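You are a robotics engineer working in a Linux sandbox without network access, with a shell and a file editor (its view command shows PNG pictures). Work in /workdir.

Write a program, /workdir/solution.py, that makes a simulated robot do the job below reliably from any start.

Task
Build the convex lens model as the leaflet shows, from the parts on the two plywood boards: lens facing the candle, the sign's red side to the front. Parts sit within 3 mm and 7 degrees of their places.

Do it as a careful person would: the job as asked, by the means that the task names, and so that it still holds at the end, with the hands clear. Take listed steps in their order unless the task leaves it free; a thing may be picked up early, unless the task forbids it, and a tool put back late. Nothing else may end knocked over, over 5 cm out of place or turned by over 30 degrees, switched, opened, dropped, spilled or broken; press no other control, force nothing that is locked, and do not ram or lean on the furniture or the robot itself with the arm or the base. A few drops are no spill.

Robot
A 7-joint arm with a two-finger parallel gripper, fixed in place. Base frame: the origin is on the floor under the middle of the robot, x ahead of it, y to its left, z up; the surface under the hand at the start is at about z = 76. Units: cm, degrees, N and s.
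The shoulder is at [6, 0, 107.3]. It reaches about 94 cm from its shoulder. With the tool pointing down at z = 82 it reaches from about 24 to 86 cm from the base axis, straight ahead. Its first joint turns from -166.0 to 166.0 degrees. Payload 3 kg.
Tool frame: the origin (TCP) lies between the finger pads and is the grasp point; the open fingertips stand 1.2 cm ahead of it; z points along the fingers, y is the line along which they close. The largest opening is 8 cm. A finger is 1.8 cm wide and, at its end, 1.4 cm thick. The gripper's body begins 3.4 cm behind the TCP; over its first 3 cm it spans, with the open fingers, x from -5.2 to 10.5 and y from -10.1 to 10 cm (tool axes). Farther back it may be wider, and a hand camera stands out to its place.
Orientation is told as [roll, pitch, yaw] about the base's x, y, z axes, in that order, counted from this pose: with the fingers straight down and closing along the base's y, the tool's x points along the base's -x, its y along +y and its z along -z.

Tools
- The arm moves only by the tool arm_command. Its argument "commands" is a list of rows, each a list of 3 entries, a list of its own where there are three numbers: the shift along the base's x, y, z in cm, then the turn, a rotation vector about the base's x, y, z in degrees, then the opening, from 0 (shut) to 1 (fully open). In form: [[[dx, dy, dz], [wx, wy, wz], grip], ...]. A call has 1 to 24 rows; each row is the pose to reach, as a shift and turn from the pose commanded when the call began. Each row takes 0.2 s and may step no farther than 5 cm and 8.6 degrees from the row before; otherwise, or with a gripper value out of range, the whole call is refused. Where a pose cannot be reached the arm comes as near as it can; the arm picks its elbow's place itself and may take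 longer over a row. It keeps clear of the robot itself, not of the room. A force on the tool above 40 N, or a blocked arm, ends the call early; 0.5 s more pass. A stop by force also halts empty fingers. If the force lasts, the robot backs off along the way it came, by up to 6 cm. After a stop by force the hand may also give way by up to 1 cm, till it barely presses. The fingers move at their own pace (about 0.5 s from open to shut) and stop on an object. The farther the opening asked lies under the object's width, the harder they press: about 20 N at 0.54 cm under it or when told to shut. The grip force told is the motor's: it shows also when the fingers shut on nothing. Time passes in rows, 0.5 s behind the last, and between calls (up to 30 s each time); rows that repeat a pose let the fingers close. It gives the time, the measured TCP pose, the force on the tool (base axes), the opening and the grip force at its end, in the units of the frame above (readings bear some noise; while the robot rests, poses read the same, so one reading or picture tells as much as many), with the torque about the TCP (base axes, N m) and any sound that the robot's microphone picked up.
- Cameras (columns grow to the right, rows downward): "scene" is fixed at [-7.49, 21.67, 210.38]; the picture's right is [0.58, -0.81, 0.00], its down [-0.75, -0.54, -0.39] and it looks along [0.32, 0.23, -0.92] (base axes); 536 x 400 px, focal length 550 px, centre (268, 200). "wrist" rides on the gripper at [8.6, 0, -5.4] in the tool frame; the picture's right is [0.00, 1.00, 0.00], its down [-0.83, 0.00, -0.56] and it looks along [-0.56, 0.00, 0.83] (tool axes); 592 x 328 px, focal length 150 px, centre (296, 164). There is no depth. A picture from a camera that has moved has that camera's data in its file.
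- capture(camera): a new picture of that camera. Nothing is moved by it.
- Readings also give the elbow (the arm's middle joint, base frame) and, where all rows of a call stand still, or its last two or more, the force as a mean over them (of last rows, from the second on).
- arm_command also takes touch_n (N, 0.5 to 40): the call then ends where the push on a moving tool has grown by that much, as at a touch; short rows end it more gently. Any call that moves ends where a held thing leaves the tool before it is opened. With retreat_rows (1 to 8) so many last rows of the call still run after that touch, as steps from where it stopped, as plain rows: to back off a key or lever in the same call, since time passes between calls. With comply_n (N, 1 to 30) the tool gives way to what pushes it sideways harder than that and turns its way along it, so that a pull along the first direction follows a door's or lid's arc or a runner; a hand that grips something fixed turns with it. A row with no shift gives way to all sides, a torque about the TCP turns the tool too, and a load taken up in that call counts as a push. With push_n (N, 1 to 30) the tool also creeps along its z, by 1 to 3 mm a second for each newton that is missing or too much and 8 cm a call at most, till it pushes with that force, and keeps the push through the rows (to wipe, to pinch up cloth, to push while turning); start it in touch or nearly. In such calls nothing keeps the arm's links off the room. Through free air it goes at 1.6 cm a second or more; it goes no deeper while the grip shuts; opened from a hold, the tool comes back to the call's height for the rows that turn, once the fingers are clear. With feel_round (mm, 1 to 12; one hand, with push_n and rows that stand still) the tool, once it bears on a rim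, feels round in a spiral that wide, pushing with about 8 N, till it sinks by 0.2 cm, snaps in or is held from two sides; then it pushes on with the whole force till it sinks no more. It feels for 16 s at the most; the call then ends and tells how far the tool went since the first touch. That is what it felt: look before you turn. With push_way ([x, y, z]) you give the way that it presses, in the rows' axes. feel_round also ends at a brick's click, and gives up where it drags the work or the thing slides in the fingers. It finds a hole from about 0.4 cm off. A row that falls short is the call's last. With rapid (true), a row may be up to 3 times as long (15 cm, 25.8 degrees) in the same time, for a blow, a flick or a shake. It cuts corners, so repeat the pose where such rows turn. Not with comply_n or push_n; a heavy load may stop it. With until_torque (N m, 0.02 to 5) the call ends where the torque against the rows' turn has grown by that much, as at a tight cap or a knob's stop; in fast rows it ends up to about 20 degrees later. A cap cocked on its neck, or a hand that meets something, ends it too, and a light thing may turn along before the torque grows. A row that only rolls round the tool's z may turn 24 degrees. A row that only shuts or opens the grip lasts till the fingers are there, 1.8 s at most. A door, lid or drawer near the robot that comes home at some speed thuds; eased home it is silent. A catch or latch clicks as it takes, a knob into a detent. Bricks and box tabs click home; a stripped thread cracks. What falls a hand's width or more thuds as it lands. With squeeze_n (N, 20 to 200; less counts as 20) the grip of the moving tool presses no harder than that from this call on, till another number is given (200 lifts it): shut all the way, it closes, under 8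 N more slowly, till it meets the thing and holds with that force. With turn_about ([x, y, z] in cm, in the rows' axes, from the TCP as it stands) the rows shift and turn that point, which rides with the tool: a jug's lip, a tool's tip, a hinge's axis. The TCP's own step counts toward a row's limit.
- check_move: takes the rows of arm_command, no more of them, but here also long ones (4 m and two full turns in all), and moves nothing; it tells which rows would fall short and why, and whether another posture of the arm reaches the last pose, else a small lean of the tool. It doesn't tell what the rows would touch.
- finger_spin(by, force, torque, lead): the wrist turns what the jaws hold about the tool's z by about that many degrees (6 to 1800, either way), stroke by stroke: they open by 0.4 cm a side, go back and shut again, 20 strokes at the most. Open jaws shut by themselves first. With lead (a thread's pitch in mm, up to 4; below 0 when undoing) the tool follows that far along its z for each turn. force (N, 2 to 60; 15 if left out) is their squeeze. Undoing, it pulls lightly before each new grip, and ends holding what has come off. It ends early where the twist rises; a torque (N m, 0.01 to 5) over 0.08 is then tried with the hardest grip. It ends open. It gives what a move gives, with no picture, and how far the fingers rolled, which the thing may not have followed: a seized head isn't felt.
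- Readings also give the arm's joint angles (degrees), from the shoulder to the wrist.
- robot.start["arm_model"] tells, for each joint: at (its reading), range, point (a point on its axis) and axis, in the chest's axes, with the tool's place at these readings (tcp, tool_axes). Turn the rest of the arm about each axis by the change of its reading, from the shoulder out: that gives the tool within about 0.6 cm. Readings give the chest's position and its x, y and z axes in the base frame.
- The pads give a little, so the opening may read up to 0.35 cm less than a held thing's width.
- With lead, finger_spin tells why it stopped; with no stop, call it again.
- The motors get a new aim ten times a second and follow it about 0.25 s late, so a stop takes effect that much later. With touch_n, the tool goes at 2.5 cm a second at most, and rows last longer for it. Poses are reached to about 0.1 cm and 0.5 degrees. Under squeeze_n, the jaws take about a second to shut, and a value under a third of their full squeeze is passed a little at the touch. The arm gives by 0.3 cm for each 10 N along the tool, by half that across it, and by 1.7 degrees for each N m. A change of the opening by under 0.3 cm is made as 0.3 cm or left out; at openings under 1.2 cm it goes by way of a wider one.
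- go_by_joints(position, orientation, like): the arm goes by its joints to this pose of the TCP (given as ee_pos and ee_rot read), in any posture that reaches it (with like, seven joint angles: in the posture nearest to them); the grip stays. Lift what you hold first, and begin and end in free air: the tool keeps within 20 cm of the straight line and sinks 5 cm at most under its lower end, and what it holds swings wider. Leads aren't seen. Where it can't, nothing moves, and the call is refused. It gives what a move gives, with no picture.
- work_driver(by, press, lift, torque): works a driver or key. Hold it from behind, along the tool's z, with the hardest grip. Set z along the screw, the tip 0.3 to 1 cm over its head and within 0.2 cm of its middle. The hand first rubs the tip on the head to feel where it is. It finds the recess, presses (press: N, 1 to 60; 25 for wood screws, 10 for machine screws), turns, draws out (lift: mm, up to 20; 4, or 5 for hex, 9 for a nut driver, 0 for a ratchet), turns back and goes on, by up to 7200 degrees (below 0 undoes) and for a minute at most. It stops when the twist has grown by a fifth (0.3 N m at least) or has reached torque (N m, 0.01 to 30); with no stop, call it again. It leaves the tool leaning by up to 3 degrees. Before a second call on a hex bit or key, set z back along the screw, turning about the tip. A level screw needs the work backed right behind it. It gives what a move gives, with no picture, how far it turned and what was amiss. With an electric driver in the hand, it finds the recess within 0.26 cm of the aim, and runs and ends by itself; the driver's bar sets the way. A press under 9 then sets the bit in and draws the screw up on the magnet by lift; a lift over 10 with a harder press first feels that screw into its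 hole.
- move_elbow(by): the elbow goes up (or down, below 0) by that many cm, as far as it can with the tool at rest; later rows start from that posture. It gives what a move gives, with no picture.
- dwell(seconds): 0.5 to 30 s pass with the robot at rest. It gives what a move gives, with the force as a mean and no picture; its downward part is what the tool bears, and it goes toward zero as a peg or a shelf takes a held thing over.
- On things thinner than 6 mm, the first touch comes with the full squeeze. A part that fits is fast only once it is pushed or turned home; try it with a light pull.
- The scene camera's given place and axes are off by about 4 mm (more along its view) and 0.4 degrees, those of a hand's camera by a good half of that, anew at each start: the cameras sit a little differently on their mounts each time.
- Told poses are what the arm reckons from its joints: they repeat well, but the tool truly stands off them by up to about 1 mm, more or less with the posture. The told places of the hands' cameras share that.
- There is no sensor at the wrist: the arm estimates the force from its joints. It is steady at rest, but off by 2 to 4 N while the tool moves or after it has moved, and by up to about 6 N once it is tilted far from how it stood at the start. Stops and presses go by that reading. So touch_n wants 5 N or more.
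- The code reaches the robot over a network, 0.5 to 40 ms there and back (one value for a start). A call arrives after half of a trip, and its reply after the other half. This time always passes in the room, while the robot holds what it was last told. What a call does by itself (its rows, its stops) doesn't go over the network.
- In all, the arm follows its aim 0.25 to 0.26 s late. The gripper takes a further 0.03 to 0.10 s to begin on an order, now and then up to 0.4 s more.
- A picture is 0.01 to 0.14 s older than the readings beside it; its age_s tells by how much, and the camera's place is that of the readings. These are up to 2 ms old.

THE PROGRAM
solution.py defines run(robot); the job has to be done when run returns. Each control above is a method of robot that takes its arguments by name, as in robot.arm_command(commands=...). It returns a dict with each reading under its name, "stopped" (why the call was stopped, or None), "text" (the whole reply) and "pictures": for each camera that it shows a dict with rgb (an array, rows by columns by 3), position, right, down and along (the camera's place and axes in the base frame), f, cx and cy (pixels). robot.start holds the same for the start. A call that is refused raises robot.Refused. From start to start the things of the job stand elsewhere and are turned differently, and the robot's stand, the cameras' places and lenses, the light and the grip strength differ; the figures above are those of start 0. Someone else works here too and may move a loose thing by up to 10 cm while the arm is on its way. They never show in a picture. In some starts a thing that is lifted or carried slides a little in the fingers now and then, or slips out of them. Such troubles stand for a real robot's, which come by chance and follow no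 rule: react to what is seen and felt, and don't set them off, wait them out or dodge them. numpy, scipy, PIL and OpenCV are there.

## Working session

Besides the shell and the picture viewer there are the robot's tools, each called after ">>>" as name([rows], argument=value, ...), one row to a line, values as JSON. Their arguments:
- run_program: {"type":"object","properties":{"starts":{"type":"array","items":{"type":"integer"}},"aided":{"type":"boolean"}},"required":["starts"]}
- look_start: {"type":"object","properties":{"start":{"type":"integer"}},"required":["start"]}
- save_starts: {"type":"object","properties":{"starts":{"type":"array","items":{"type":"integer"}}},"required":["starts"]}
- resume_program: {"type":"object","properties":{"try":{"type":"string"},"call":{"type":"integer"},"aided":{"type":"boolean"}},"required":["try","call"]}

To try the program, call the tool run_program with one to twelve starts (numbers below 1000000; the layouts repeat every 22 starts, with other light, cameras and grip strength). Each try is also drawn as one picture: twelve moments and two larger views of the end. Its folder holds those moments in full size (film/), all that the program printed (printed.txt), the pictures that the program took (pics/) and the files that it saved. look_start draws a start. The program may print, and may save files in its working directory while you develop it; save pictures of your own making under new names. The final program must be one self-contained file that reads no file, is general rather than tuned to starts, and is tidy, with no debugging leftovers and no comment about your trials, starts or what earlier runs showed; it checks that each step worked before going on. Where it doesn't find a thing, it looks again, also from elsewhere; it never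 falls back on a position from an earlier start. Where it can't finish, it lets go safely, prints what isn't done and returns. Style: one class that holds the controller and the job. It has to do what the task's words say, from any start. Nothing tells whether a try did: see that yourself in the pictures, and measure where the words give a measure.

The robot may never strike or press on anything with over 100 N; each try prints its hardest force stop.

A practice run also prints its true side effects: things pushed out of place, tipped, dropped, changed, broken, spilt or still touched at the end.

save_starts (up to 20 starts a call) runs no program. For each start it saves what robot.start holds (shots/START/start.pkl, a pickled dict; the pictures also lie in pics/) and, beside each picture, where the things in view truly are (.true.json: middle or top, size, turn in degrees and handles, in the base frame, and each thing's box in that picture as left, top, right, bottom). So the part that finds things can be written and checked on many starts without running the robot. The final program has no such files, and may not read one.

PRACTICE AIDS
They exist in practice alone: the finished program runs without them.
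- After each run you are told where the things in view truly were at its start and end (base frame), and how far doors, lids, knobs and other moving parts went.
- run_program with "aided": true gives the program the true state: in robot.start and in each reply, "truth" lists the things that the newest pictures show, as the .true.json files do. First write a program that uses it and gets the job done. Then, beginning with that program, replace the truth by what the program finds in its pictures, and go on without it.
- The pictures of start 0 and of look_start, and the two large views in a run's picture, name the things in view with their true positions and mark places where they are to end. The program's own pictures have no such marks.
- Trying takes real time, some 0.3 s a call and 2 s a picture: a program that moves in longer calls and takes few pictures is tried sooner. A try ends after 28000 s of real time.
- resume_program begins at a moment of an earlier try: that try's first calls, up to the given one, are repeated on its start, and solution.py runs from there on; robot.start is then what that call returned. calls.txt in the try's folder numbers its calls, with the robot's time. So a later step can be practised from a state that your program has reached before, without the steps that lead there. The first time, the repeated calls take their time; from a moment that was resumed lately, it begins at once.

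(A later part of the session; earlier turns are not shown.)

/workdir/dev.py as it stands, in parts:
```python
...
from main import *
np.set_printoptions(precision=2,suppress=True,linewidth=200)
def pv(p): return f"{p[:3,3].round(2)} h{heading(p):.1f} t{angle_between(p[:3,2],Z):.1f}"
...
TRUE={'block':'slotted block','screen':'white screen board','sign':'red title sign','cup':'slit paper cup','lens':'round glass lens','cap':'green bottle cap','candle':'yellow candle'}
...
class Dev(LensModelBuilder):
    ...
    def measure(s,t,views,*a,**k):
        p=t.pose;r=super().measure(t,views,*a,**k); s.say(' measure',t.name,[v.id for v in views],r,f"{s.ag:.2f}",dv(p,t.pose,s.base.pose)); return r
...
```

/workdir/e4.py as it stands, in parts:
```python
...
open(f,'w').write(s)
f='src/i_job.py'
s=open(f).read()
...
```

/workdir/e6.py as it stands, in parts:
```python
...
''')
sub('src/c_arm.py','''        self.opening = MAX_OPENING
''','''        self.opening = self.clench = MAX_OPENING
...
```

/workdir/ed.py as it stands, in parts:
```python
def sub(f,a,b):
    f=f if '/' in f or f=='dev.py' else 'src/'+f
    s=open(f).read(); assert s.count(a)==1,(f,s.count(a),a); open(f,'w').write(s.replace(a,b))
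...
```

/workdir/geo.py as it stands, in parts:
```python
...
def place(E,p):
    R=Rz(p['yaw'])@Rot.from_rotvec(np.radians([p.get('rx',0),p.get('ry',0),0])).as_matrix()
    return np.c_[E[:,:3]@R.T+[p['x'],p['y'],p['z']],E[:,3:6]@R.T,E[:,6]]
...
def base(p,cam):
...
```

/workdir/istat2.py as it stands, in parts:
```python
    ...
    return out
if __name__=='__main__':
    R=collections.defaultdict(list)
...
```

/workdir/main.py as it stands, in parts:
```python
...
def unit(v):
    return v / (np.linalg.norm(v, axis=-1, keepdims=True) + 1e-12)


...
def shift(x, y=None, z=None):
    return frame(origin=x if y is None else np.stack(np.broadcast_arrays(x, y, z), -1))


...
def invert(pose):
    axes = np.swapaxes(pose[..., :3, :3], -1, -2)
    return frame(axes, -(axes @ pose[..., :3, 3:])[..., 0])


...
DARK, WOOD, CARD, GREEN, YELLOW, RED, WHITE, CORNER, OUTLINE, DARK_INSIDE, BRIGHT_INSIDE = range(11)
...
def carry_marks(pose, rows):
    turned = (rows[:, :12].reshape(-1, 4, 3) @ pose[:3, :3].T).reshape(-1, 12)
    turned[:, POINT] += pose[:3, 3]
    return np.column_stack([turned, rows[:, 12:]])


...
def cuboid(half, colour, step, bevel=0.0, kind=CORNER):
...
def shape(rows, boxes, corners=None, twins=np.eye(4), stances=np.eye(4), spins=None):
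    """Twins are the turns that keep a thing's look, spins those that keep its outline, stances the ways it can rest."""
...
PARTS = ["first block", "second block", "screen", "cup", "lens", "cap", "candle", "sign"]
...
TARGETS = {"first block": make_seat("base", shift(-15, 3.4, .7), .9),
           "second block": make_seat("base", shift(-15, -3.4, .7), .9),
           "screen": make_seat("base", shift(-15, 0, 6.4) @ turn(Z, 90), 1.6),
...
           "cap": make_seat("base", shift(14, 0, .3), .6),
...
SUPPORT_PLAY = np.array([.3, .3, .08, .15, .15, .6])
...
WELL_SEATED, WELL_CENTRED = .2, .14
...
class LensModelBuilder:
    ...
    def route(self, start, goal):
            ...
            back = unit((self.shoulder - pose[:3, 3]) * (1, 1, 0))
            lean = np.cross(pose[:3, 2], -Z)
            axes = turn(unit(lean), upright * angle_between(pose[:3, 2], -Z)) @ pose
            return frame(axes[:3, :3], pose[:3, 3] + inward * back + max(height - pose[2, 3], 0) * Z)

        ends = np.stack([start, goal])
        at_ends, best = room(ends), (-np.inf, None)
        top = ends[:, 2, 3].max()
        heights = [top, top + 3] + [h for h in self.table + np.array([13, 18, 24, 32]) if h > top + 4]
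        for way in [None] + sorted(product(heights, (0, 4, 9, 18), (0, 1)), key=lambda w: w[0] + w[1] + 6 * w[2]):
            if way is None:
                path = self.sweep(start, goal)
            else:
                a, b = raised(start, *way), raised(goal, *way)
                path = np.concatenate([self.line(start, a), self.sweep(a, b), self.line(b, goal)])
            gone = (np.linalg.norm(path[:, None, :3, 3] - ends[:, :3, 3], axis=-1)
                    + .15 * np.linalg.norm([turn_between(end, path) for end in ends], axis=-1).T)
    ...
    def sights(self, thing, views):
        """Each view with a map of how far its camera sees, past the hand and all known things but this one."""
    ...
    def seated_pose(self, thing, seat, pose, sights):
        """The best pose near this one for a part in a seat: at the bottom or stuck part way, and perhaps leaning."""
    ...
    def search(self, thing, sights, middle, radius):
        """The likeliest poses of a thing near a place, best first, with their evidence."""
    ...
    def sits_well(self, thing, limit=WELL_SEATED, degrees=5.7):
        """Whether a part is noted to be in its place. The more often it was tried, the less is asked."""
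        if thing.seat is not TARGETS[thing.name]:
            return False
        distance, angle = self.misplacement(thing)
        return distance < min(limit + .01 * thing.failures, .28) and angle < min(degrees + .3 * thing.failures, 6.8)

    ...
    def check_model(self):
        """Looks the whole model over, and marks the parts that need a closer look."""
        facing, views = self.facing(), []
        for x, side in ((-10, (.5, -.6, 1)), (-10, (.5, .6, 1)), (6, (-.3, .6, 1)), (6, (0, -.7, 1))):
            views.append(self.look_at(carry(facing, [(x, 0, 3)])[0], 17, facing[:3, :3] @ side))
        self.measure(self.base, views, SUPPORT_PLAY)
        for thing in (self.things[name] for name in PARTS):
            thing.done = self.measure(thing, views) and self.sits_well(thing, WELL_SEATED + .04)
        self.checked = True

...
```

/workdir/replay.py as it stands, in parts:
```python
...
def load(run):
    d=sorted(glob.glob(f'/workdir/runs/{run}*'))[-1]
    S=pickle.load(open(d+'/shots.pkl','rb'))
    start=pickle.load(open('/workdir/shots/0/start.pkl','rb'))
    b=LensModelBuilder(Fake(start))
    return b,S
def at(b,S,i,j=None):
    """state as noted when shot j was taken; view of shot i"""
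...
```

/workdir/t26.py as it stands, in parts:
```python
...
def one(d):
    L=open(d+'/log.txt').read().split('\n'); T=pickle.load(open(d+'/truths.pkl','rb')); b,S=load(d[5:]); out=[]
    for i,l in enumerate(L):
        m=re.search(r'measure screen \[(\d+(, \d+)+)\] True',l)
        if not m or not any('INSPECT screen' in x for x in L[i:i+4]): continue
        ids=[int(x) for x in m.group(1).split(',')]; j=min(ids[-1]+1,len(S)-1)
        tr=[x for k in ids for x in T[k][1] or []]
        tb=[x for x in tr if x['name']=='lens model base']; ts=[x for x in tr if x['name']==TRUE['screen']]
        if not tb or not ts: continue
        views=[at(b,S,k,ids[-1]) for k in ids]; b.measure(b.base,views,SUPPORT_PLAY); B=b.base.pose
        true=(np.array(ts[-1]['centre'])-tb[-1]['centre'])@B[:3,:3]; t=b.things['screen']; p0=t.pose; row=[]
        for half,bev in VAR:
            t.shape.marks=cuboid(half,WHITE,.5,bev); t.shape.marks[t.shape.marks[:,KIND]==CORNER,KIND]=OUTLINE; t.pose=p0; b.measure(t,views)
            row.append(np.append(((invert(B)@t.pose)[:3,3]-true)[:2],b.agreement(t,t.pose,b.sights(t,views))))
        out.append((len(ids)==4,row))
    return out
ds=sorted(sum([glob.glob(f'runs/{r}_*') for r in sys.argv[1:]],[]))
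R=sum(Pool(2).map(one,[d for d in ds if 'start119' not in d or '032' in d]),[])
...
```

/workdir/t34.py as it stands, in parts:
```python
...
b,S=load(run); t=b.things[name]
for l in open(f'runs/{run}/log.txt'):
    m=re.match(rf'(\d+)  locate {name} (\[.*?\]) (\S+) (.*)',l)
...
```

```bash
cd /workdir && cat src/b_shapes.py | sed -n 1,276p
```

```text
# What a camera can see of a thing is a list of marks: spots of one colour and bits of edge.
DARK, WOOD, CARD, GREEN, YELLOW, RED, WHITE, CORNER, OUTLINE, DARK_INSIDE, BRIGHT_INSIDE = range(11)
POINT, TANGENT, FACE, NEXT_FACE, KIND, SIZE = slice(0, 3), slice(3, 6), slice(6, 9), slice(9, 12), 12, 13


def marks(point, tangent, face, next_face, kind, size):
    vectors = np.hstack(np.broadcast_arrays(np.reshape(point, (-1, 3)), tangent, face, next_face))
    return np.column_stack([vectors, np.full(len(vectors), kind), np.full(len(vectors), size)])


def carry_marks(pose, rows):
    turned = (rows[:, :12].reshape(-1, 4, 3) @ pose[:3, :3].T).reshape(-1, 12)
    turned[:, POINT] += pose[:3, 3]
    return np.column_stack([turned, rows[:, 12:]])


def edges(rows):
    return rows[rows[:, KIND] > WHITE]


def spaced(low, high, step):
    count = max(round(abs(high - low) / step), 1)
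    return low + (high - low) * (np.arange(count) + .5) / count, abs(high - low) / count


def stroke(a, b, face, next_face, kind, step):
    way = np.subtract(b, a)
    along, size = spaced(0, np.linalg.norm(way), step)
    return marks(a + along[:, None] * unit(way), unit(way), face, next_face, kind, size)


def paint(xs, ys, z, colour, step):
    (x, dx), (y, dy) = spaced(*xs, step), spaced(*ys, step)
    return marks(list(product(x, y, [z])), X, Z, Z, colour, dx * dy)


def patch(xs, ys, z, colour, step):
    """A rectangle that is darker or brighter than the face round it."""
    corners = [(xs[0], ys[0], z), (xs[1], ys[0], z), (xs[1], ys[1], z), (xs[0], ys[1], z)]
    kind = DARK_INSIDE if colour == DARK else BRIGHT_INSIDE
    return np.vstack([stroke(corners[i - 1], corners[i], Z, Z, kind, step) for i in range(4)]
                     + [paint(xs, ys, z, colour, 2 * step)])


def cuboid(half, colour, step, bevel=0.0, kind=CORNER):
    rows = []
    for i in range(3):
        axes, (a, b, c) = np.roll(np.eye(3), i, 0), np.roll(half, -i)
        u, v, w = axes.T
        for side in (-1, 1):
            rows.append(carry_marks(frame(axes * side), paint((-a, a), (-b, b), c, colour, 1.6 * step)))
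            for other in (-1, 1):
                corner = side * (a - bevel) * u + other * (b - bevel) * v
                rows.append(stroke(corner - (c - bevel) * w, corner + (c - bevel) * w, side * u, other * v, kind, step))
    return np.vstack(rows)


def revolve(rows, count):
    return np.vstack([carry_marks(pose, rows) for pose in turn(Z, np.arange(count) * 360 / count)])


def ring(radius, z, face, next_face, kind, step):
    count = int(np.clip(2 * np.pi * radius / step, 12, 48))
    return revolve(marks((radius, 0, z), Y, face, next_face, kind, 2 * np.pi * radius / count), count)


def disc(radii, z, face, colour, step):
    places, width = spaced(*radii, 1.6 * step)
    rows = np.vstack([ring(r, z, face, face, colour, 1.6 * step) for r in places])
    rows[:, SIZE] *= width
    return rows


def wall(radii, zs, colour, step):
    """The side of a cylinder or cone: its colour, and the lines along it that may form its outline."""
    a, b = np.array([radii[0], 0, zs[0]]), np.array([radii[1], 0, zs[1]])
    face = unit(np.cross(Y, b - a))
    left, right = turn(Z, [-7.5, 7.5])[:, :3, :3] @ face
    spots = stroke(a, b, face, face, colour, 2 * step)
    spots[:, SIZE] *= np.pi * sum(radii) / 16
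    return np.vstack([revolve(stroke(a, b, left, right, OUTLINE, step), 24), revolve(spots, 16)])


def drum(radii, zs, colour, step):
    side = unit(np.array([zs[1] - zs[0], 0, radii[0] - radii[1]]))
    return np.vstack([wall(radii, zs, colour, step), ring(radii[0], zs[0], -Z, side, CORNER, step),
                      ring(radii[1], zs[1], Z, side, CORNER, step)])


def recolour(rows, face, colour):
    rows[(rows[:, KIND] <= WHITE) & (rows[:, FACE] @ face > .9), KIND] = colour
    return rows


def without(rows, xs, ys, zs):
    spans = np.array([xs, ys, zs])
    return rows[((rows[:, POINT] < spans[:, 0]) | (rows[:, POINT] > spans[:, 1])).any(1)]


# The things, each in its own frame. The base and the boards have theirs in the middle of their tops.
BOTH_WAYS, ALL_ROUND = turn(Z, [0, 180]), turn(Z, np.arange(0, 360, 15.))
BOSS, BOSS_RADIUS, BOSS_HEIGHT = shift(-.52, 0, 0), 2.9, 1.15


def shape(rows, boxes, corners=None, twins=np.eye(4), stances=np.eye(4), spins=None):
    """Twins are the turns that keep a thing's look, spins those that keep its outline, stances the ways it can rest."""
    boxes = np.array(boxes)
    if corners is None:
        corners = carry(boxes[0], CUBE * boxes[0][3, :3])
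    return SimpleNamespace(marks=np.vstack(rows), boxes=boxes, corners=corners, size=np.ptp(corners, axis=0).max(),
                           twins=chain(twins), spins=chain(twins if spins is None else spins), stances=chain(stances))


def rims(*circles):
    return carry(turn(Z, np.arange(0, 360, 22.5)), [(r, 0, z) for r, z in circles]).reshape(-1, 3)


def slab(half):
    return box(*((-h, h) for h in half))


def base_shape():
    plate = without(carry_marks(shift(0, 0, -1.2), cuboid((18.5, 6.25, 1.2), DARK, 1.0)), (-3.5, 2.5), (-3, 3), (-1, 1))
    boss = np.vstack([drum((BOSS_RADIUS, 2.72), (0, BOSS_HEIGHT), CARD, .5), disc((0, 2.72), BOSS_HEIGHT, Z, CARD, .5)])
    pockets = [patch((-16.26, -13.74), (2.14, 4.66), 0, DARK, .25),
               patch((-16.26, -13.74), (-4.66, -2.14), 0, DARK, .25),
               patch((2, 11.2), (-5.2, -4.8), 0, DARK, .4),
               carry_marks(shift(14, 0, 0), ring(1.68, 0, Z, Z, DARK_INSIDE, .3))]
    lines = [patch((-13.05, -4.5), (-.09, .09), 0, WHITE, .5), patch((3.45, 11.83), (-.09, .09), 0, WHITE, .5),
             patch((-.61, -.43), (3.8, 5.84), 0, WHITE, .3), patch((-.61, -.43), (-5.84, -3.8), 0, WHITE, .3)]
    boxes = [box((-18.5, 18.5), (-6.25, 6.25), (-2.4, 0)),
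             *carry_boxes(BOSS, np.array(prism(BOSS_RADIUS, (0, BOSS_HEIGHT))))]
    return shape([plate, carry_marks(BOSS, boss), *pockets, *lines], boxes)


def block_shape():
    bar = without(cuboid((1.2, 1.2, 1.6), CARD, .25, .04), (-.25, .25), (-2, 2), (0, 2))
    slot = patch((-.205, .205), (-1.2, 1.2), 1.6, DARK, .25)
    for end in ((1.19, 2), (-2, -1.19)):
        slot = without(slot, (-1, 1), end, (0, 2))
    notch = without(patch((-.205, .205), (0, 1.6), 1.2, DARK, .25), (-.2, .2), (1.59, 2), (0, 2))
    return shape([bar, slot] + [carry_marks(way @ turn(X, 90), notch) for way in BOTH_WAYS], [slab((1.2, 1.2, 1.6))],
                 twins=BOTH_WAYS, stances=[np.eye(4), turn(X, 90), turn(Y, 90), turn(X, 180)])


def screen_shape():
    return shape([cuboid((5.5, .13, 5.75), WHITE, .5, kind=OUTLINE)], [slab((5.5, .15, 5.75))],
                 twins=chain(BOTH_WAYS, turn(Y, [0, 180])), stances=turn(X, [0, 90]))


def sign_shape():
    return shape([recolour(cuboid((4.5, .15, 2.5), CARD, .4), -Y, RED)], [slab((4.5, .15, 2.5))],
                 stances=turn(X, [0, 90, -90]))


def cup_shape():
    slope = np.array([.993, 0, .116])
    slit = patch((-2.15, 2.15), (-.34, .34), 7.05, DARK, .2)
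    slit[slit[:, KIND] == DARK, SIZE] *= 6
    rows = [wall((3.32, 2.5), (.5, 7.6), WHITE, .6), ring(3.48, .12, -Z, slope, CORNER, .5),
            ring(2.5, 7.6, Z, slope, CORNER, .35),
            without(disc((0, 2.4), 7.05, Z, WHITE, .5), (-3, 3), (-.5, .5), (0, 9)), slit]
    boxes = prism(2.75, (5.5, 7.6)) + prism(3.0, (3.3, 5.5)) + prism(3.25, (1, 3.3)) + prism(3.5, (0, 1))
    return shape(rows, boxes, rims((3.5, 0), (2.5, 7.6)), BOTH_WAYS,
                 [np.eye(4), *chain(turn(Y, 97), turn(Z, [0, 45, 90, 135]))], turn(Z, np.arange(0, 360, 4.)))


def lens_shape():
    return shape([ring(2.5, 0, Z, -Z, CORNER, .35)], prism(2.5, (-.4, .4)), rims((2.5, 0), (.1, .4), (.1, -.4)),
                 chain(ALL_ROUND, turn(X, [0, 180])), turn(Y, [90, 0]))


def cap_shape():
    rows = [drum((1.6, 1.6), (-.9, .9), GREEN, .25), disc((0, 1.6), -.9, -Z, GREEN, .3),
            disc((.85, 1.4), .9, Z, WHITE, .25), ring(1.43, .9, Z, Z, BRIGHT_INSIDE, .25),
            ring(.82, .9, Z, Z, DARK_INSIDE, .25)]
    return shape(rows, prism(1.6, (-.9, .9)), rims((1.6, -.9), (1.6, .9)), ALL_ROUND, turn(Y, [0, 90, 180]))


def candle_shape():
    wick = box((-.1, .1), (-.1, .1), (3.6, 4.4))
    return shape([drum((.65, .65), (-3.6, 3.05), YELLOW, .3), drum((.65, .22), (3.05, 3.6), YELLOW, .3)],
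                 prism(.65, (-3.6, 3.6)) + [wick], rims((.65, -3.6), (.65, 3.05)), ALL_ROUND, turn(Y, [0, 90]))


def board_shape(name, *features):
    """A plywood board, which is told from the other by the parts that stand in it."""
    rows = [carry_marks(shift(0, 0, -.8), cuboid((9.5, 9, .8), WOOD, 1.0)), *features]
    for part, seat in STORED.items():
        if seat.support == name:
            standing = without(carry_marks(seat.place, SHAPES[part].marks), (-20, 20), (-20, 20), (-5, 0))
            standing[:, SIZE] *= np.where(standing[:, KIND] == YELLOW, 5, 1)
            rows.append(standing[standing[:, KIND] != WHITE])
    return shape(rows, [box((-9.5, 9.5), (-9, 9), (-1.6, 0))])


def leaflet_shape():
    sheet = turn(X, 60)
    rows = [without(paint((-21, 21), (0, 29.7), 0, WHITE, 3), (0, 20), (0, 9), (-1, 1)),
            patch((1, 19.2), (1.4, 7.6), 0, DARK, .7)]
    rows += [stroke((u, 0, 0), (u, 29.7, 0), Z, -Z, CORNER, 1.5) for u in (-21, 21)]
    rows += [stroke((-21, 29.7, 0), (21, 29.7, 0), Z, -Z, CORNER, 1.5)]
    rows += [stroke((-20, v, 0), (20, v, 0), Z, Z, CORNER, 2) for v in (.7, 9.4, 18.2, 26.9)]
    rows += [stroke((u, 9.4, 0), (u, 26.9, 0), Z, Z, CORNER, 2) for u in (-10.1, 0, 10.1)]
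    return shape([carry_marks(sheet, np.vstack(rows))],
                 [box((-15, 15), (-1.8, 20), (-2.3, 0)), box((-21.5, 21.5), (-.5, 30.5), (-3, .5), sheet)])


def make_seat(support, place, depth=1.2, fall=0.0):
    """A slot or hole: what it is in, a part's pose in it, how deep the part is put in and how far it then falls."""
    return SimpleNamespace(support=support, place=place, depth=depth, fall=fall)


def fan(most):
    return np.arange(-most, most + 1, 10)


def clears(grips, part):
    """Whether the hand's body keeps off a part at each grip."""
    return box_gaps(carry_boxes(grips, HAND), part.boxes, .5).min(-1) > .3


def make_grips(name, sides, slants, depths):
    """Tool poses in a part's frame, with their costs: a row of slants for each side and each depth of grip."""
    sides, poses, costs = chain(sides), [], []
    for side, depth in product(sides, depths):
        poses.extend(side @ turn(Y, slants) @ shift(0, 0, depth) @ DOWN)
        costs.extend(np.abs(slants) / 120 + (np.abs(side - sides[0])[:3, 3].sum() + depth - depths[0]) / 7)
    poses = np.array(poses)
    closings = chain(SHAPES[name].twins, sides, BOTH_WAYS)[:, :3, 1]
    return SimpleNamespace(poses=poses, costs=np.where(clears(poses, SHAPES[name]), costs, np.inf),
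                           rows=np.arange(len(poses)) // len(slants),
                           closings=np.unique(np.round(closings, 6) + 0, axis=0))


FIXTURES = ["base", "screen board", "lens board", "leaflet"]
SUPPORTS = ["screen board", "lens board", "base"]
# The parts in the leaflet's order, those that lie about freely, and those that stand in other parts
PARTS = ["first block", "second block", "screen", "cup", "lens", "cap", "candle", "sign"]
LOOSE = ["first block", "second block", "cup", "cap"]
PLATES = ["screen", "sign"]
HOLDERS = {"screen": ["first block", "second block"], "lens": ["cup"], "candle": ["cap"]}
# Where parts are kept on their boards, where they go on the base, and where they can be left to be gripped anew
STORED = {"screen": make_seat("screen board", shift(0, 6, 4.55)),
          "sign": make_seat("screen board", shift(0, .5, 1.3)),
          "lens": make_seat("lens board", shift(-4, -4.3, 1.3) @ turn(Y, 90)),
          "candle": make_seat("lens board", shift(5, -5, 2.4))}
TARGETS = {"first block": make_seat("base", shift(-15, 3.4, .7), .9),
           "second block": make_seat("base", shift(-15, -3.4, .7), .9),
           "screen": make_seat("base", shift(-15, 0, 6.4) @ turn(Z, 90), 1.6),
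           "cup": make_seat("base", BOSS @ turn(Z, 90), BOSS_HEIGHT),
           "lens": make_seat("base", BOSS @ shift(0, 0, 8.3) @ turn(Y, 90), 1.3),
           "cap": make_seat("base", shift(14, 0, .3), .6),
           "candle": make_seat("base", shift(14, 0, 3.3), 1.5),
           "sign": make_seat("base", shift(6.6, -5, 1.4), 1.1)}
SPARE_SEATS = {name: [seat] for name, seat in STORED.items()}
SPARE_SEATS["lens"] = [make_seat("lens board", STORED["lens"].place, .8, .4)]
SPARE_SEATS["sign"] = [make_seat("screen board", shift(0, 6, 1.3) @ way) for way in BOTH_WAYS]
# Flat spots where a part can be set down
SPOTS = {"base": [(-8.5, -3), (-8.5, 3), (7, 2.5), (7, -1.5)], "screen board": [(-5.5, -5.5), (0, -5.5), (5.5, -5.5)],
         "lens board": [(-5, 4), (0, 3), (5, 4), (.5, -4)]}

SHAPES = {"base": base_shape(), "leaflet": leaflet_shape(), "block": block_shape(), "screen": screen_shape(),
          "cup": cup_shape(), "lens": lens_shape(), "cap": cap_shape(), "candle": candle_shape(), "sign": sign_shape()}
SHAPES["screen board"] = board_shape("screen board")
SHAPES["lens board"] = board_shape("lens board", patch((-4.4, -3.6), (-6.33, -2.27), 0, DARK, .3))
GRIPS = {"block": make_grips("block", [np.eye(4), turn(Z, 90), turn(X, 90)], fan(180), (.85, 1.1, 1.3)),
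         "screen": make_grips("screen", shift([0, -2.3, 2.3, -4.5, 4.5], 0, [[3], [3.8], [4.6], [5.2]]), fan(60), [0]),
         "sign": make_grips("sign", chain(shift([0, -1.5, 1.5, -3, 3], 0, [[.4], [.9], [1.4], [1.9]]), BOTH_WAYS),
                            fan(50), [0]),
         "cup": make_grips("cup", shift(0, 0, 7) @ turn(Z, np.arange(0, 180, 15)), fan(90), [0]),
         "lens": make_grips("lens", turn(X, 90), [0, -5, 5], (.8, 1.1)),
         "cap": make_grips("cap", np.eye(4), fan(130), (.6, 1.1, 1.35)),
         "candle": make_grips("candle", shift(0, 0, 1.5), fan(60), (0, .7, 1.15))}
```

```bash
cd /workdir && cat src/b_views.py
```

```text
# Each colour's range of hue, chroma and lightness, from the logarithms of white-balanced channels
COLOUR_RANGES = np.array([[(-999, 999), (-1, .2), (-9, -.8)], [(11, 42), (.12, .45), (-1.3, 9)],
                          [(24, 55), (.2, .8), (-1.5, 9)], [(-85, -15), (.25, 9), (-9, 9)],
                          [(0, 19), (.38, 9), (-1.2, 9)], [(62, 115), (.4, 9), (-9, 9)],
                          [(-999, 999), (-1, .16), (-.75, 9)]], np.float32)
COLOUR_SOFTNESS = np.array([3, .05, .15], np.float32)
DIRECTIONS = 8
# How much it tells to find a mark of each kind where it is expected
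WORTH = np.array([1, .7, .5, 1, 1, 1, .1, 1, 1, 1.6, 1.3])
SHARE = np.array([1, 1, 1, 1, 1, 1, 1, 2, 4, 1, 1])


def colour_maps(rgb):
    """For each colour, a map that runs from -1 where the picture clearly hasn't it to 1 where it has."""
    level = np.log(cv2.GaussianBlur(rgb, (0, 0), .7) + 8)
    sample = level[::3, ::3].reshape(-1, 3)
    sample = sample[sample.mean(1) >= np.median(sample.mean(1))]
    tints, cast = sample - sample.mean(1, keepdims=True), np.zeros(3, np.float32)
    for reach in (.25, .12, .08, .05):
        near = np.linalg.norm(tints - cast, axis=1) < reach
        cast = np.median(tints[near], 0) if near.any() else cast
    level -= cast + np.median(sample.mean(1))
    red, yellow = level[..., 0] - level[..., 1], level[..., 1] - level[..., 2]
    values = np.stack([np.degrees(np.arctan2(red, yellow)), np.hypot(red, yellow), level.mean(-1)], -1)
    return np.stack([np.clip((np.minimum(values - span[:, 0], span[:, 1] - values) / COLOUR_SOFTNESS).min(-1), -1, 1)
                     for span in COLOUR_RANGES])


def compress(rgb):
    """Levels in which edges in the shade count as much as edges in the light."""
    return 60 * np.log(np.maximum(rgb, 0) + 40)


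def edge_maps(image):
    """For each direction, a map of the distance to the nearest edge that runs that way; and the least clear slope."""
    smooth = cv2.GaussianBlur(image, (0, 0), .8)
    dx, dy = cv2.Sobel(smooth, -1, 1, 0) / 8, cv2.Sobel(smooth, -1, 0, 1) / 8
    across = np.arctan2(2 * dot(dx, dy), dot(dx, dx) - dot(dy, dy)) / 2
    slope = np.sqrt(((dx * np.cos(across)[..., None] + dy * np.sin(across)[..., None]) ** 2).mean(-1))
    least = max(3 * float(np.median(slope)), 1.6)
    lines = cv2.Canny(*((40 * slope * f(across)).astype(np.int16) for f in (np.cos, np.sin)),
                      40 * least, 60 * least, L2gradient=True) > 0
    maps = []
    for angle in np.arange(DIRECTIONS) * np.pi / DIRECTIONS:
        fitting = lines & (np.abs(np.sin(across - angle)) > np.cos(np.radians(24)))
        maps.append(cv2.distanceTransform((~fitting).astype(np.uint8), cv2.DIST_L2, 3))
    return np.stack(maps), least


def make_view(shot, hand=None):
    """A picture, made ready for fitting. A hand camera's picture comes with boxes round the hand."""
    rgb = np.asarray(shot["rgb"], np.float32)
    distances, least = edge_maps(compress(rgb))
    return SimpleNamespace(told=frame(np.stack([shot["right"], shot["down"], shot["along"]], -1), shot["position"]),
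                           focal=shot["f"], centre=np.array([shot["cx"], shot["cy"]], float), image=rgb,
                           colours=colour_maps(rgb), distances=distances, least=least, hand=hand)


def project(view, points):
    """The pixels of points that are given in the camera's frame."""
    return view.centre + view.focal * points[..., :2] / np.maximum(points[..., 2:], .1)


def depth_map(view, boxes):
    """How far ahead the nearest box is, for every second pixel. The boxes are given in the camera's frame."""
    height, width = view.image.shape[:2]
    pixels = np.stack(np.meshgrid(np.arange(1, width + 1, 2), np.arange(1, height + 1, 2)), -1)
    rays = np.dstack([(pixels - view.centre) / view.focal, np.ones(pixels.shape[:2])]).astype(np.float32)
    depth = np.full(rays.shape[:2], 1e3, np.float32)
    for b in boxes:
        corners = carry(b, CUBE * b[3, :3])
        if corners[:, 2].max() < .5:
            continue
        part = np.s_[:, :]
        if corners[:, 2].min() > .5:
            spots = np.clip(project(view, corners) / 2, 0, width).astype(int)
            part = np.s_[spots[:, 1].min():spots[:, 1].max() + 1, spots[:, 0].min():spots[:, 0].max() + 1]
        start, ways = -b[:3, 3] @ b[:3, :3], rays[part] @ b[:3, :3] + 1e-9
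        low, high = (-b[3, :3] - start) / ways, (b[3, :3] - start) / ways
        enter, leave = np.minimum(low, high).max(-1), np.maximum(low, high).min(-1)
        depth[part] = np.where((enter < leave) & (enter > 0), np.minimum(depth[part], enter), depth[part])
    return depth


def in_sight(view, depth, poses, rows):
    """The marks that a camera sees of a thing at each of these poses, which are given in the camera's frame."""
    eyes = invert(poses)[:, :3, 3]
    span = np.linalg.norm(eyes, axis=1, keepdims=True)
    front, next_front = ((eyes @ rows[:, face].T - dot(rows[:, POINT], rows[:, face])) / span
                         for face in (FACE, NEXT_FACE))
    flat = rows[:, KIND] > OUTLINE
    which, mark = np.nonzero(np.where(rows[:, KIND] == OUTLINE, front * next_front < 0,
                                      np.maximum(front, next_front) > np.where(flat, .15, 0)))
    axes = poses[which, :3, :3]
    points = np.einsum("nij,nj->ni", axes, rows[mark, POINT]) + poses[which, :3, 3]
    pixels = project(view, points)
    inside = (points[:, 2] > 1.5) & (pixels > 3).all(1) & (pixels < np.array(view.image.shape[1::-1]) - 3).all(1)
    cells = np.where(inside[:, None], pixels / 2, 0).astype(int)
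    seen = inside & (points[:, 2] * .985 - .2 < depth[cells[:, 1], cells[:, 0]])
    points, which, mark = points[seen], which[seen], mark[seen]
    tangents = np.einsum("nij,nj->ni", axes[seen], rows[mark, TANGENT])
    along = tangents[:, :2] - points[:, :2] * tangents[:, 2:] / points[:, 2:]
    return SimpleNamespace(which=which, mark=mark, points=points, pixels=pixels[seen], along=along,
                           facing=front[which, mark])


def evidence(view, depth, poses, rows, slack):
    """How much the picture speaks for each pose, and how much it could at best."""
    s = in_sight(view, depth, poses, rows)
    kind, (u, v) = rows[s.mark, KIND].astype(int), s.pixels.astype(int).T
    spot = kind <= WHITE
    direction = np.round(np.arctan2(s.along[:, 1], s.along[:, 0]) / np.pi * DIRECTIONS).astype(int) % DIRECTIONS
    miss = view.distances[direction, v, u] / (1.3 + slack * view.focal / s.points[:, 2])
    votes = np.where(spot, view.colours[np.minimum(kind, WHITE), v, u], np.maximum(1 - .8 * miss ** 2, -.6))
    spots, lines = (max(rows[part, SIZE].sum(), 1e-6) for part in (rows[:, KIND] <= WHITE, rows[:, KIND] > WHITE))
    weights = rows[s.mark, SIZE] * np.where(spot, 3 * s.facing / spots,
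                                            2 * np.minimum(np.linalg.norm(s.along, axis=1), 1) / lines)
    worth = WORTH[kind]
    votes = np.where(spot, np.minimum(votes * np.maximum(worth, 1), worth), votes * worth)
    return np.array([np.bincount(s.which, weights * w, len(poses)) for w in (votes, worth)])


def edge_errors(view, depth, pose, rows, reach):
    """For each edge mark: how many pixels it lies off the picture's edge, and how that changes as the thing moves."""
    rows = edges(rows)
    s = in_sight(view, depth, pose[None], rows)
    if not len(s.mark):
        return np.zeros(0), np.zeros((0, 6)), np.zeros(0)
    along = unit(s.along)
    across = along[:, ::-1] * (1, -1)
    reach = np.minimum(1.5 + reach * view.focal / s.points[:, 2], 12)
    steps = np.arange(-14, 14.1, .25)
    profile = 0
    for side in (-.8, 0, .8):
        at = (s.pixels[:, None] + steps[:, None] * across[:, None] + side * along[:, None] - .5).astype(np.float32)
        profile = profile + cv2.remap(view.image, at[..., 0], at[..., 1], cv2.INTER_CUBIC) / 3
    levels, steps = np.stack([profile, compress(profile)]), steps[4:-4]
    change, kind = (levels[:, :, 6:] - levels[:, :, :-6]) / 1.5, rows[s.mark, KIND, None]
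    slope, clarity = np.where(kind > OUTLINE, change.mean(-1) * np.where(kind == BRIGHT_INSIDE, 1, -1),
                              np.sqrt((change ** 2).mean(-1)))
    before, here, after, clarity = slope[:, :-2], slope[:, 1:-1], slope[:, 2:], clarity[:, 1:-1]
    appeal = ((here >= before) & (here > after) & (clarity > view.least) & (np.abs(steps) < reach[:, None])) * (
        np.sqrt(np.abs(clarity)) * np.exp(-(steps / reach[:, None]) ** 2))
    pick = np.arange(len(appeal)), appeal.argmax(1)
    offset = steps[pick[1]] + .125 * (before[pick] - after[pick]) / (before[pick] - 2 * here[pick] + after[pick] - 1e-9)
    pull = np.column_stack([across, -dot(across, s.points[:, :2]) / s.points[:, 2]]) * view.focal / s.points[:, 2:]
    length = rows[s.mark, SIZE] * np.linalg.norm(s.along, axis=1) * view.focal / s.points[:, 2]
    weights = (appeal[pick] > 0) * np.clip(clarity[pick] / (4 * view.least), 0, 1) * np.minimum(length / 4, 1)
    scale = reach / 4
    return (np.where(weights > 0, offset, 0), np.hstack([pull, np.radians(np.cross(s.points, pull))]),
            weights / (scale ** 2 + np.where(weights > 0, offset, 0) ** 2))
```

```bash
cd /workdir && cat > t36.py <<'EOF'
from replay import *
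import re,main
from multiprocessing import Pool
def cases(d):
    L=open(d+'/log.txt').read().split('\n'); T=pickle.load(open(d+'/truths.pkl','rb')); ids=None; out=[]
    for l in L:
        m=re.search(r'measure screen (\[.*?\]) True',l)
        if m: ids=eval(m.group(1))
        if 'INSPECT screen' in l and ids:
            tr=[x for i in ids for x in T[i][1] or []]
            b=[x for x in tr if x['name']=='lens model base']; s=[x for x in tr if x['name']==TRUE['screen']]
            if b and s: out.append((ids,np.subtract(s[-1]['centre'],b[-1]['centre']),s[-1]['tilt'],s[-1]['size'] if 'size' in s[-1] else None))
    return out
from dev import TRUE
VAR={'now':(5.5,.13,5.75,0),'z+.05':(5.5,.13,5.75,.05),'z+.1':(5.5,.13,5.75,.1),'t.17':(5.5,.17,5.75,0),'t.09':(5.5,.09,5.75,0),'w5.53':(5.53,.13,5.75,0),'all':(5.53,.16,5.78,.05)}
def job(d):
    run=d.split('/')[-1]; res=[]
    C=cases(d)
    if not C: return res
    b,S=load(run)
    for ids,e,tilt,size in C:
        V=[at(b,S,i,min(ids[-1]+1,len(S)-1) if 0 else ids[-1]) for i in ids]; b.held=None
        t=b.things['screen']; t.seat=TARGETS['screen']
        b.measure(b.base,V,SUPPORT_PLAY); B=b.base.pose; p0=t.pose
        sg=b.sights(t,V); r={}
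        for k,(w,th,h,dz) in VAR.items():
            t.shape.marks=carry_marks(shift(0,0,dz),cuboid((w,th,h),WHITE,.5,kind=OUTLINE))
            p=b.seated_pose(t,t.seat,p0,sg); r[k]=((invert(B)@p)[:3,3]-(-15,0,6.4))[:2]
        sides=[unit((v.told[:3,3]-t.pose[:3,3])@B[:3,:3]) for v in V]
        res.append((run,ids,(e@B[:3,:3]-(-15,0,0))[:2],tilt,r,sides,size))
    return res
if __name__=='__main__':
    ds=sorted(sum([glob.glob(f'runs/{r}_*') for r in sys.argv[1:]],[]))
    R=sum(Pool(4).map(job,ds),[]); pickle.dump(R,open('t36.pkl','wb'))
    print(len(R),R[0][-1])
    for n in (2,4):
        Q=[x for x in R if (len(x[1])==4)==(n==4)]
        for k in VAR:
            E=np.array([x[2]-x[4][k] for x in Q]); print(n,len(Q),k,'mean',E.mean(0).round(3),'sd',E.std(0).round(3))
EOF
nproc; OMP_NUM_THREADS=1 timeout 560 python t36.py 031 032 033 037 2>&1 | sed 's/precision//' | tail -20
```

```text
2
108 [11.0, 0.3, 11.5]
2 63 now mean [0.05 0.01] sd [0.05 0.06]
2 63 z+.05 mean [0.06 0.01] sd [0.04 0.06]
2 63 z+.1 mean [0.07 0.01] sd [0.05 0.06]
2 63 t.17 mean [0.05 0.01] sd [0.04 0.06]
2 63 t.09 mean [0.04 0.01] sd [0.05 0.06]
2 63 w5.53 mean [0.04 0.01] sd [0.05 0.06]
2 63 all mean [0.07 0.01] sd [0.04 0.06]
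4 45 now mean [0.06 0.01] sd [0.04 0.05]
4 45 z+.05 mean [0.04 0.01] sd [0.04 0.05]
4 45 z+.1 mean [0.02 0.01] sd [0.05 0.05]
4 45 t.17 mean [0.09 0.01] sd [0.04 0.05]
4 45 t.09 mean [0.02 0.01] sd [0.04 0.05]
4 45 w5.53 mean [0.08 0.01] sd [0.04 0.05]
4 45 all mean [0.08 0.01] sd [0.05 0.05]
```

```bash
cd /workdir && cat > t37.py <<'EOF'
import pickle,glob,re,sys,numpy as np
from dev import *
from collections import defaultdict
D=defaultdict(list); BB=[]
for d in sorted(sum([glob.glob(f'runs/{r}_*') for r in sys.argv[1:]],[])):
    T=pickle.load(open(d+'/truths.pkl','rb')); S=pickle.load(open(d+'/shots.pkl','rb')); L=open(d+'/log.txt').read()
    if 'NOT DONE' in L or 'CHECK' not in L: continue
    P=S[-1]['poses']; B=P['base']; tr=[x for c,t in T[-5:] for x in t or []]
    tb=[x for x in tr if x['name']=='lens model base']
    if not tb: continue
    o=np.array(tb[-1]['centre'])+(0,0,.6)
    BB.append((B[:3,3]-o)@B[:3,:3])
    for n in PARTS:
        k='block' if 'block' in n else n; g=TARGETS[n].place[:3,3]+(0,0,3.8*(n=='cup'))
        c=[(np.array(x['centre'])-o)@B[:3,:3]-g for x in tr if x['name']==TRUE[k]]
        if not c: continue
        e=min(c[::-1],key=lambda a:round(np.linalg.norm(a),0))
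        seen=((invert(B)@P[n])@(0,0,3.8*(n=='cup'),1))[:3]-g
        D[n].append(np.r_[e,seen])
np.set_printoptions(precision=3)
print('base noted - true',np.mean(BB,0),np.std(BB,0),len(BB))
for n,v in D.items():
    v=np.array(v); print(n.ljust(13),'true',v[:,:3].mean(0),v[:,:3].std(0),'seen',v[:,3:].mean(0),'diff sd',(v[:,:3]-v[:,3:]).std(0),'max true',np.linalg.norm(v[:,:3],axis=1).max().round(2))
EOF
python t37.py 031 032 033 037
```

```text
base noted - true [0.023 0.012 0.038] [0.064 0.074 0.047] 42
first block   true [0.    0.011 0.003] [0.043 0.049 0.027] seen [0.046 0.011 0.   ] diff sd [0.064 0.05  0.026] max true 0.12
second block  true [ 0.012  0.011 -0.009] [0.04  0.047 0.025] seen [ 0.016 -0.017 -0.   ] diff sd [0.049 0.045 0.024] max true 0.12
screen        true [ 0.031  0.02  -0.003] [0.105 0.084 0.025] seen [-0.049  0.011  0.005] diff sd [0.047 0.045 0.025] max true 0.3
cup           true [ 0.031  0.011 -0.   ] [0.072 0.07  0.001] seen [-0.001  0.009  0.004] diff sd [0.045 0.049 0.002] max true 0.18
lens          true [ 0.011 -0.006 -0.   ] [0.089 0.094 0.001] seen [-0.009 -0.005  0.001] diff sd [0.056 0.065 0.004] max true 0.24
cap           true [-0.002  0.01   0.002] [0.058 0.071 0.023] seen [-0.037  0.006 -0.001] diff sd [0.037 0.048 0.023] max true 0.18
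candle        true [ 0.005 -0.005  0.002] [0.071 0.101 0.023] seen [-0.019 -0.021 -0.001] diff sd [0.054 0.055 0.023] max true 0.23
sign          true [-0.008 -0.018 -0.008] [0.052 0.066 0.016] seen [-0.04  -0.034 -0.002] diff sd [0.041 0.04  0.017] max true 0.18
```

```bash
cd /workdir && cat > e2.py <<'EOF'
from ed import *
sub('src/b_shapes.py','cuboid((5.5, .13, 5.75), WHITE','cuboid((5.5, .1, 5.75), WHITE')
sub('src/i_job.py','self.sits_well(thing, WELL_SEATED + .04)','self.sits_well(thing, WELL_SEATED + .02)')
sub('src/c_arm.py','for h in self.table + np.array([13, 18, 24, 32]) if h > top + 4]','for h in self.table + np.array([12, 14, 16, 18, 21, 25, 32]) if h > top + 4]')
EOF
python e2.py && ./build.sh && awk 'length>120' main.py | wc -l && python -c "import main" && cat hooks.json && python - <<'EOF'
import json,random
random.seed(5)
H={}
for s in range(1061,1067):
    H[str(s)]={"fling":{"first block":[round(random.uniform(.75,.97),2)],"second block":[round(random.uniform(.05,.2),2)],"cap":[round(random.uniform(.75,.97),2)]}}
json.dump(H,open('/workdir/hooks.json','w')); print(H)
EOF
```

```text
0
{}
{'1061': {'fling': {'first block': [0.89], 'second block': [0.16], 'cap': [0.92]}}, '1062': {'fling': {'first block': [0.96], 'second block': [0.16], 'cap': [0.95]}}, '1063': {'fling': {'first block': [0.76], 'second block': [0.12], 'cap': [0.96]}}, '1064': {'fling': {'first block': [0.89], 'second block': [0.19], 'cap': [0.77]}}, '1065': {'fling': {'first block': [0.85], 'second block': [0.09], 'cap': [0.87]}}, '1066': {'fling': {'first block': [0.88], 'second block': [0.05], 'cap': [0.8]}}}
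```

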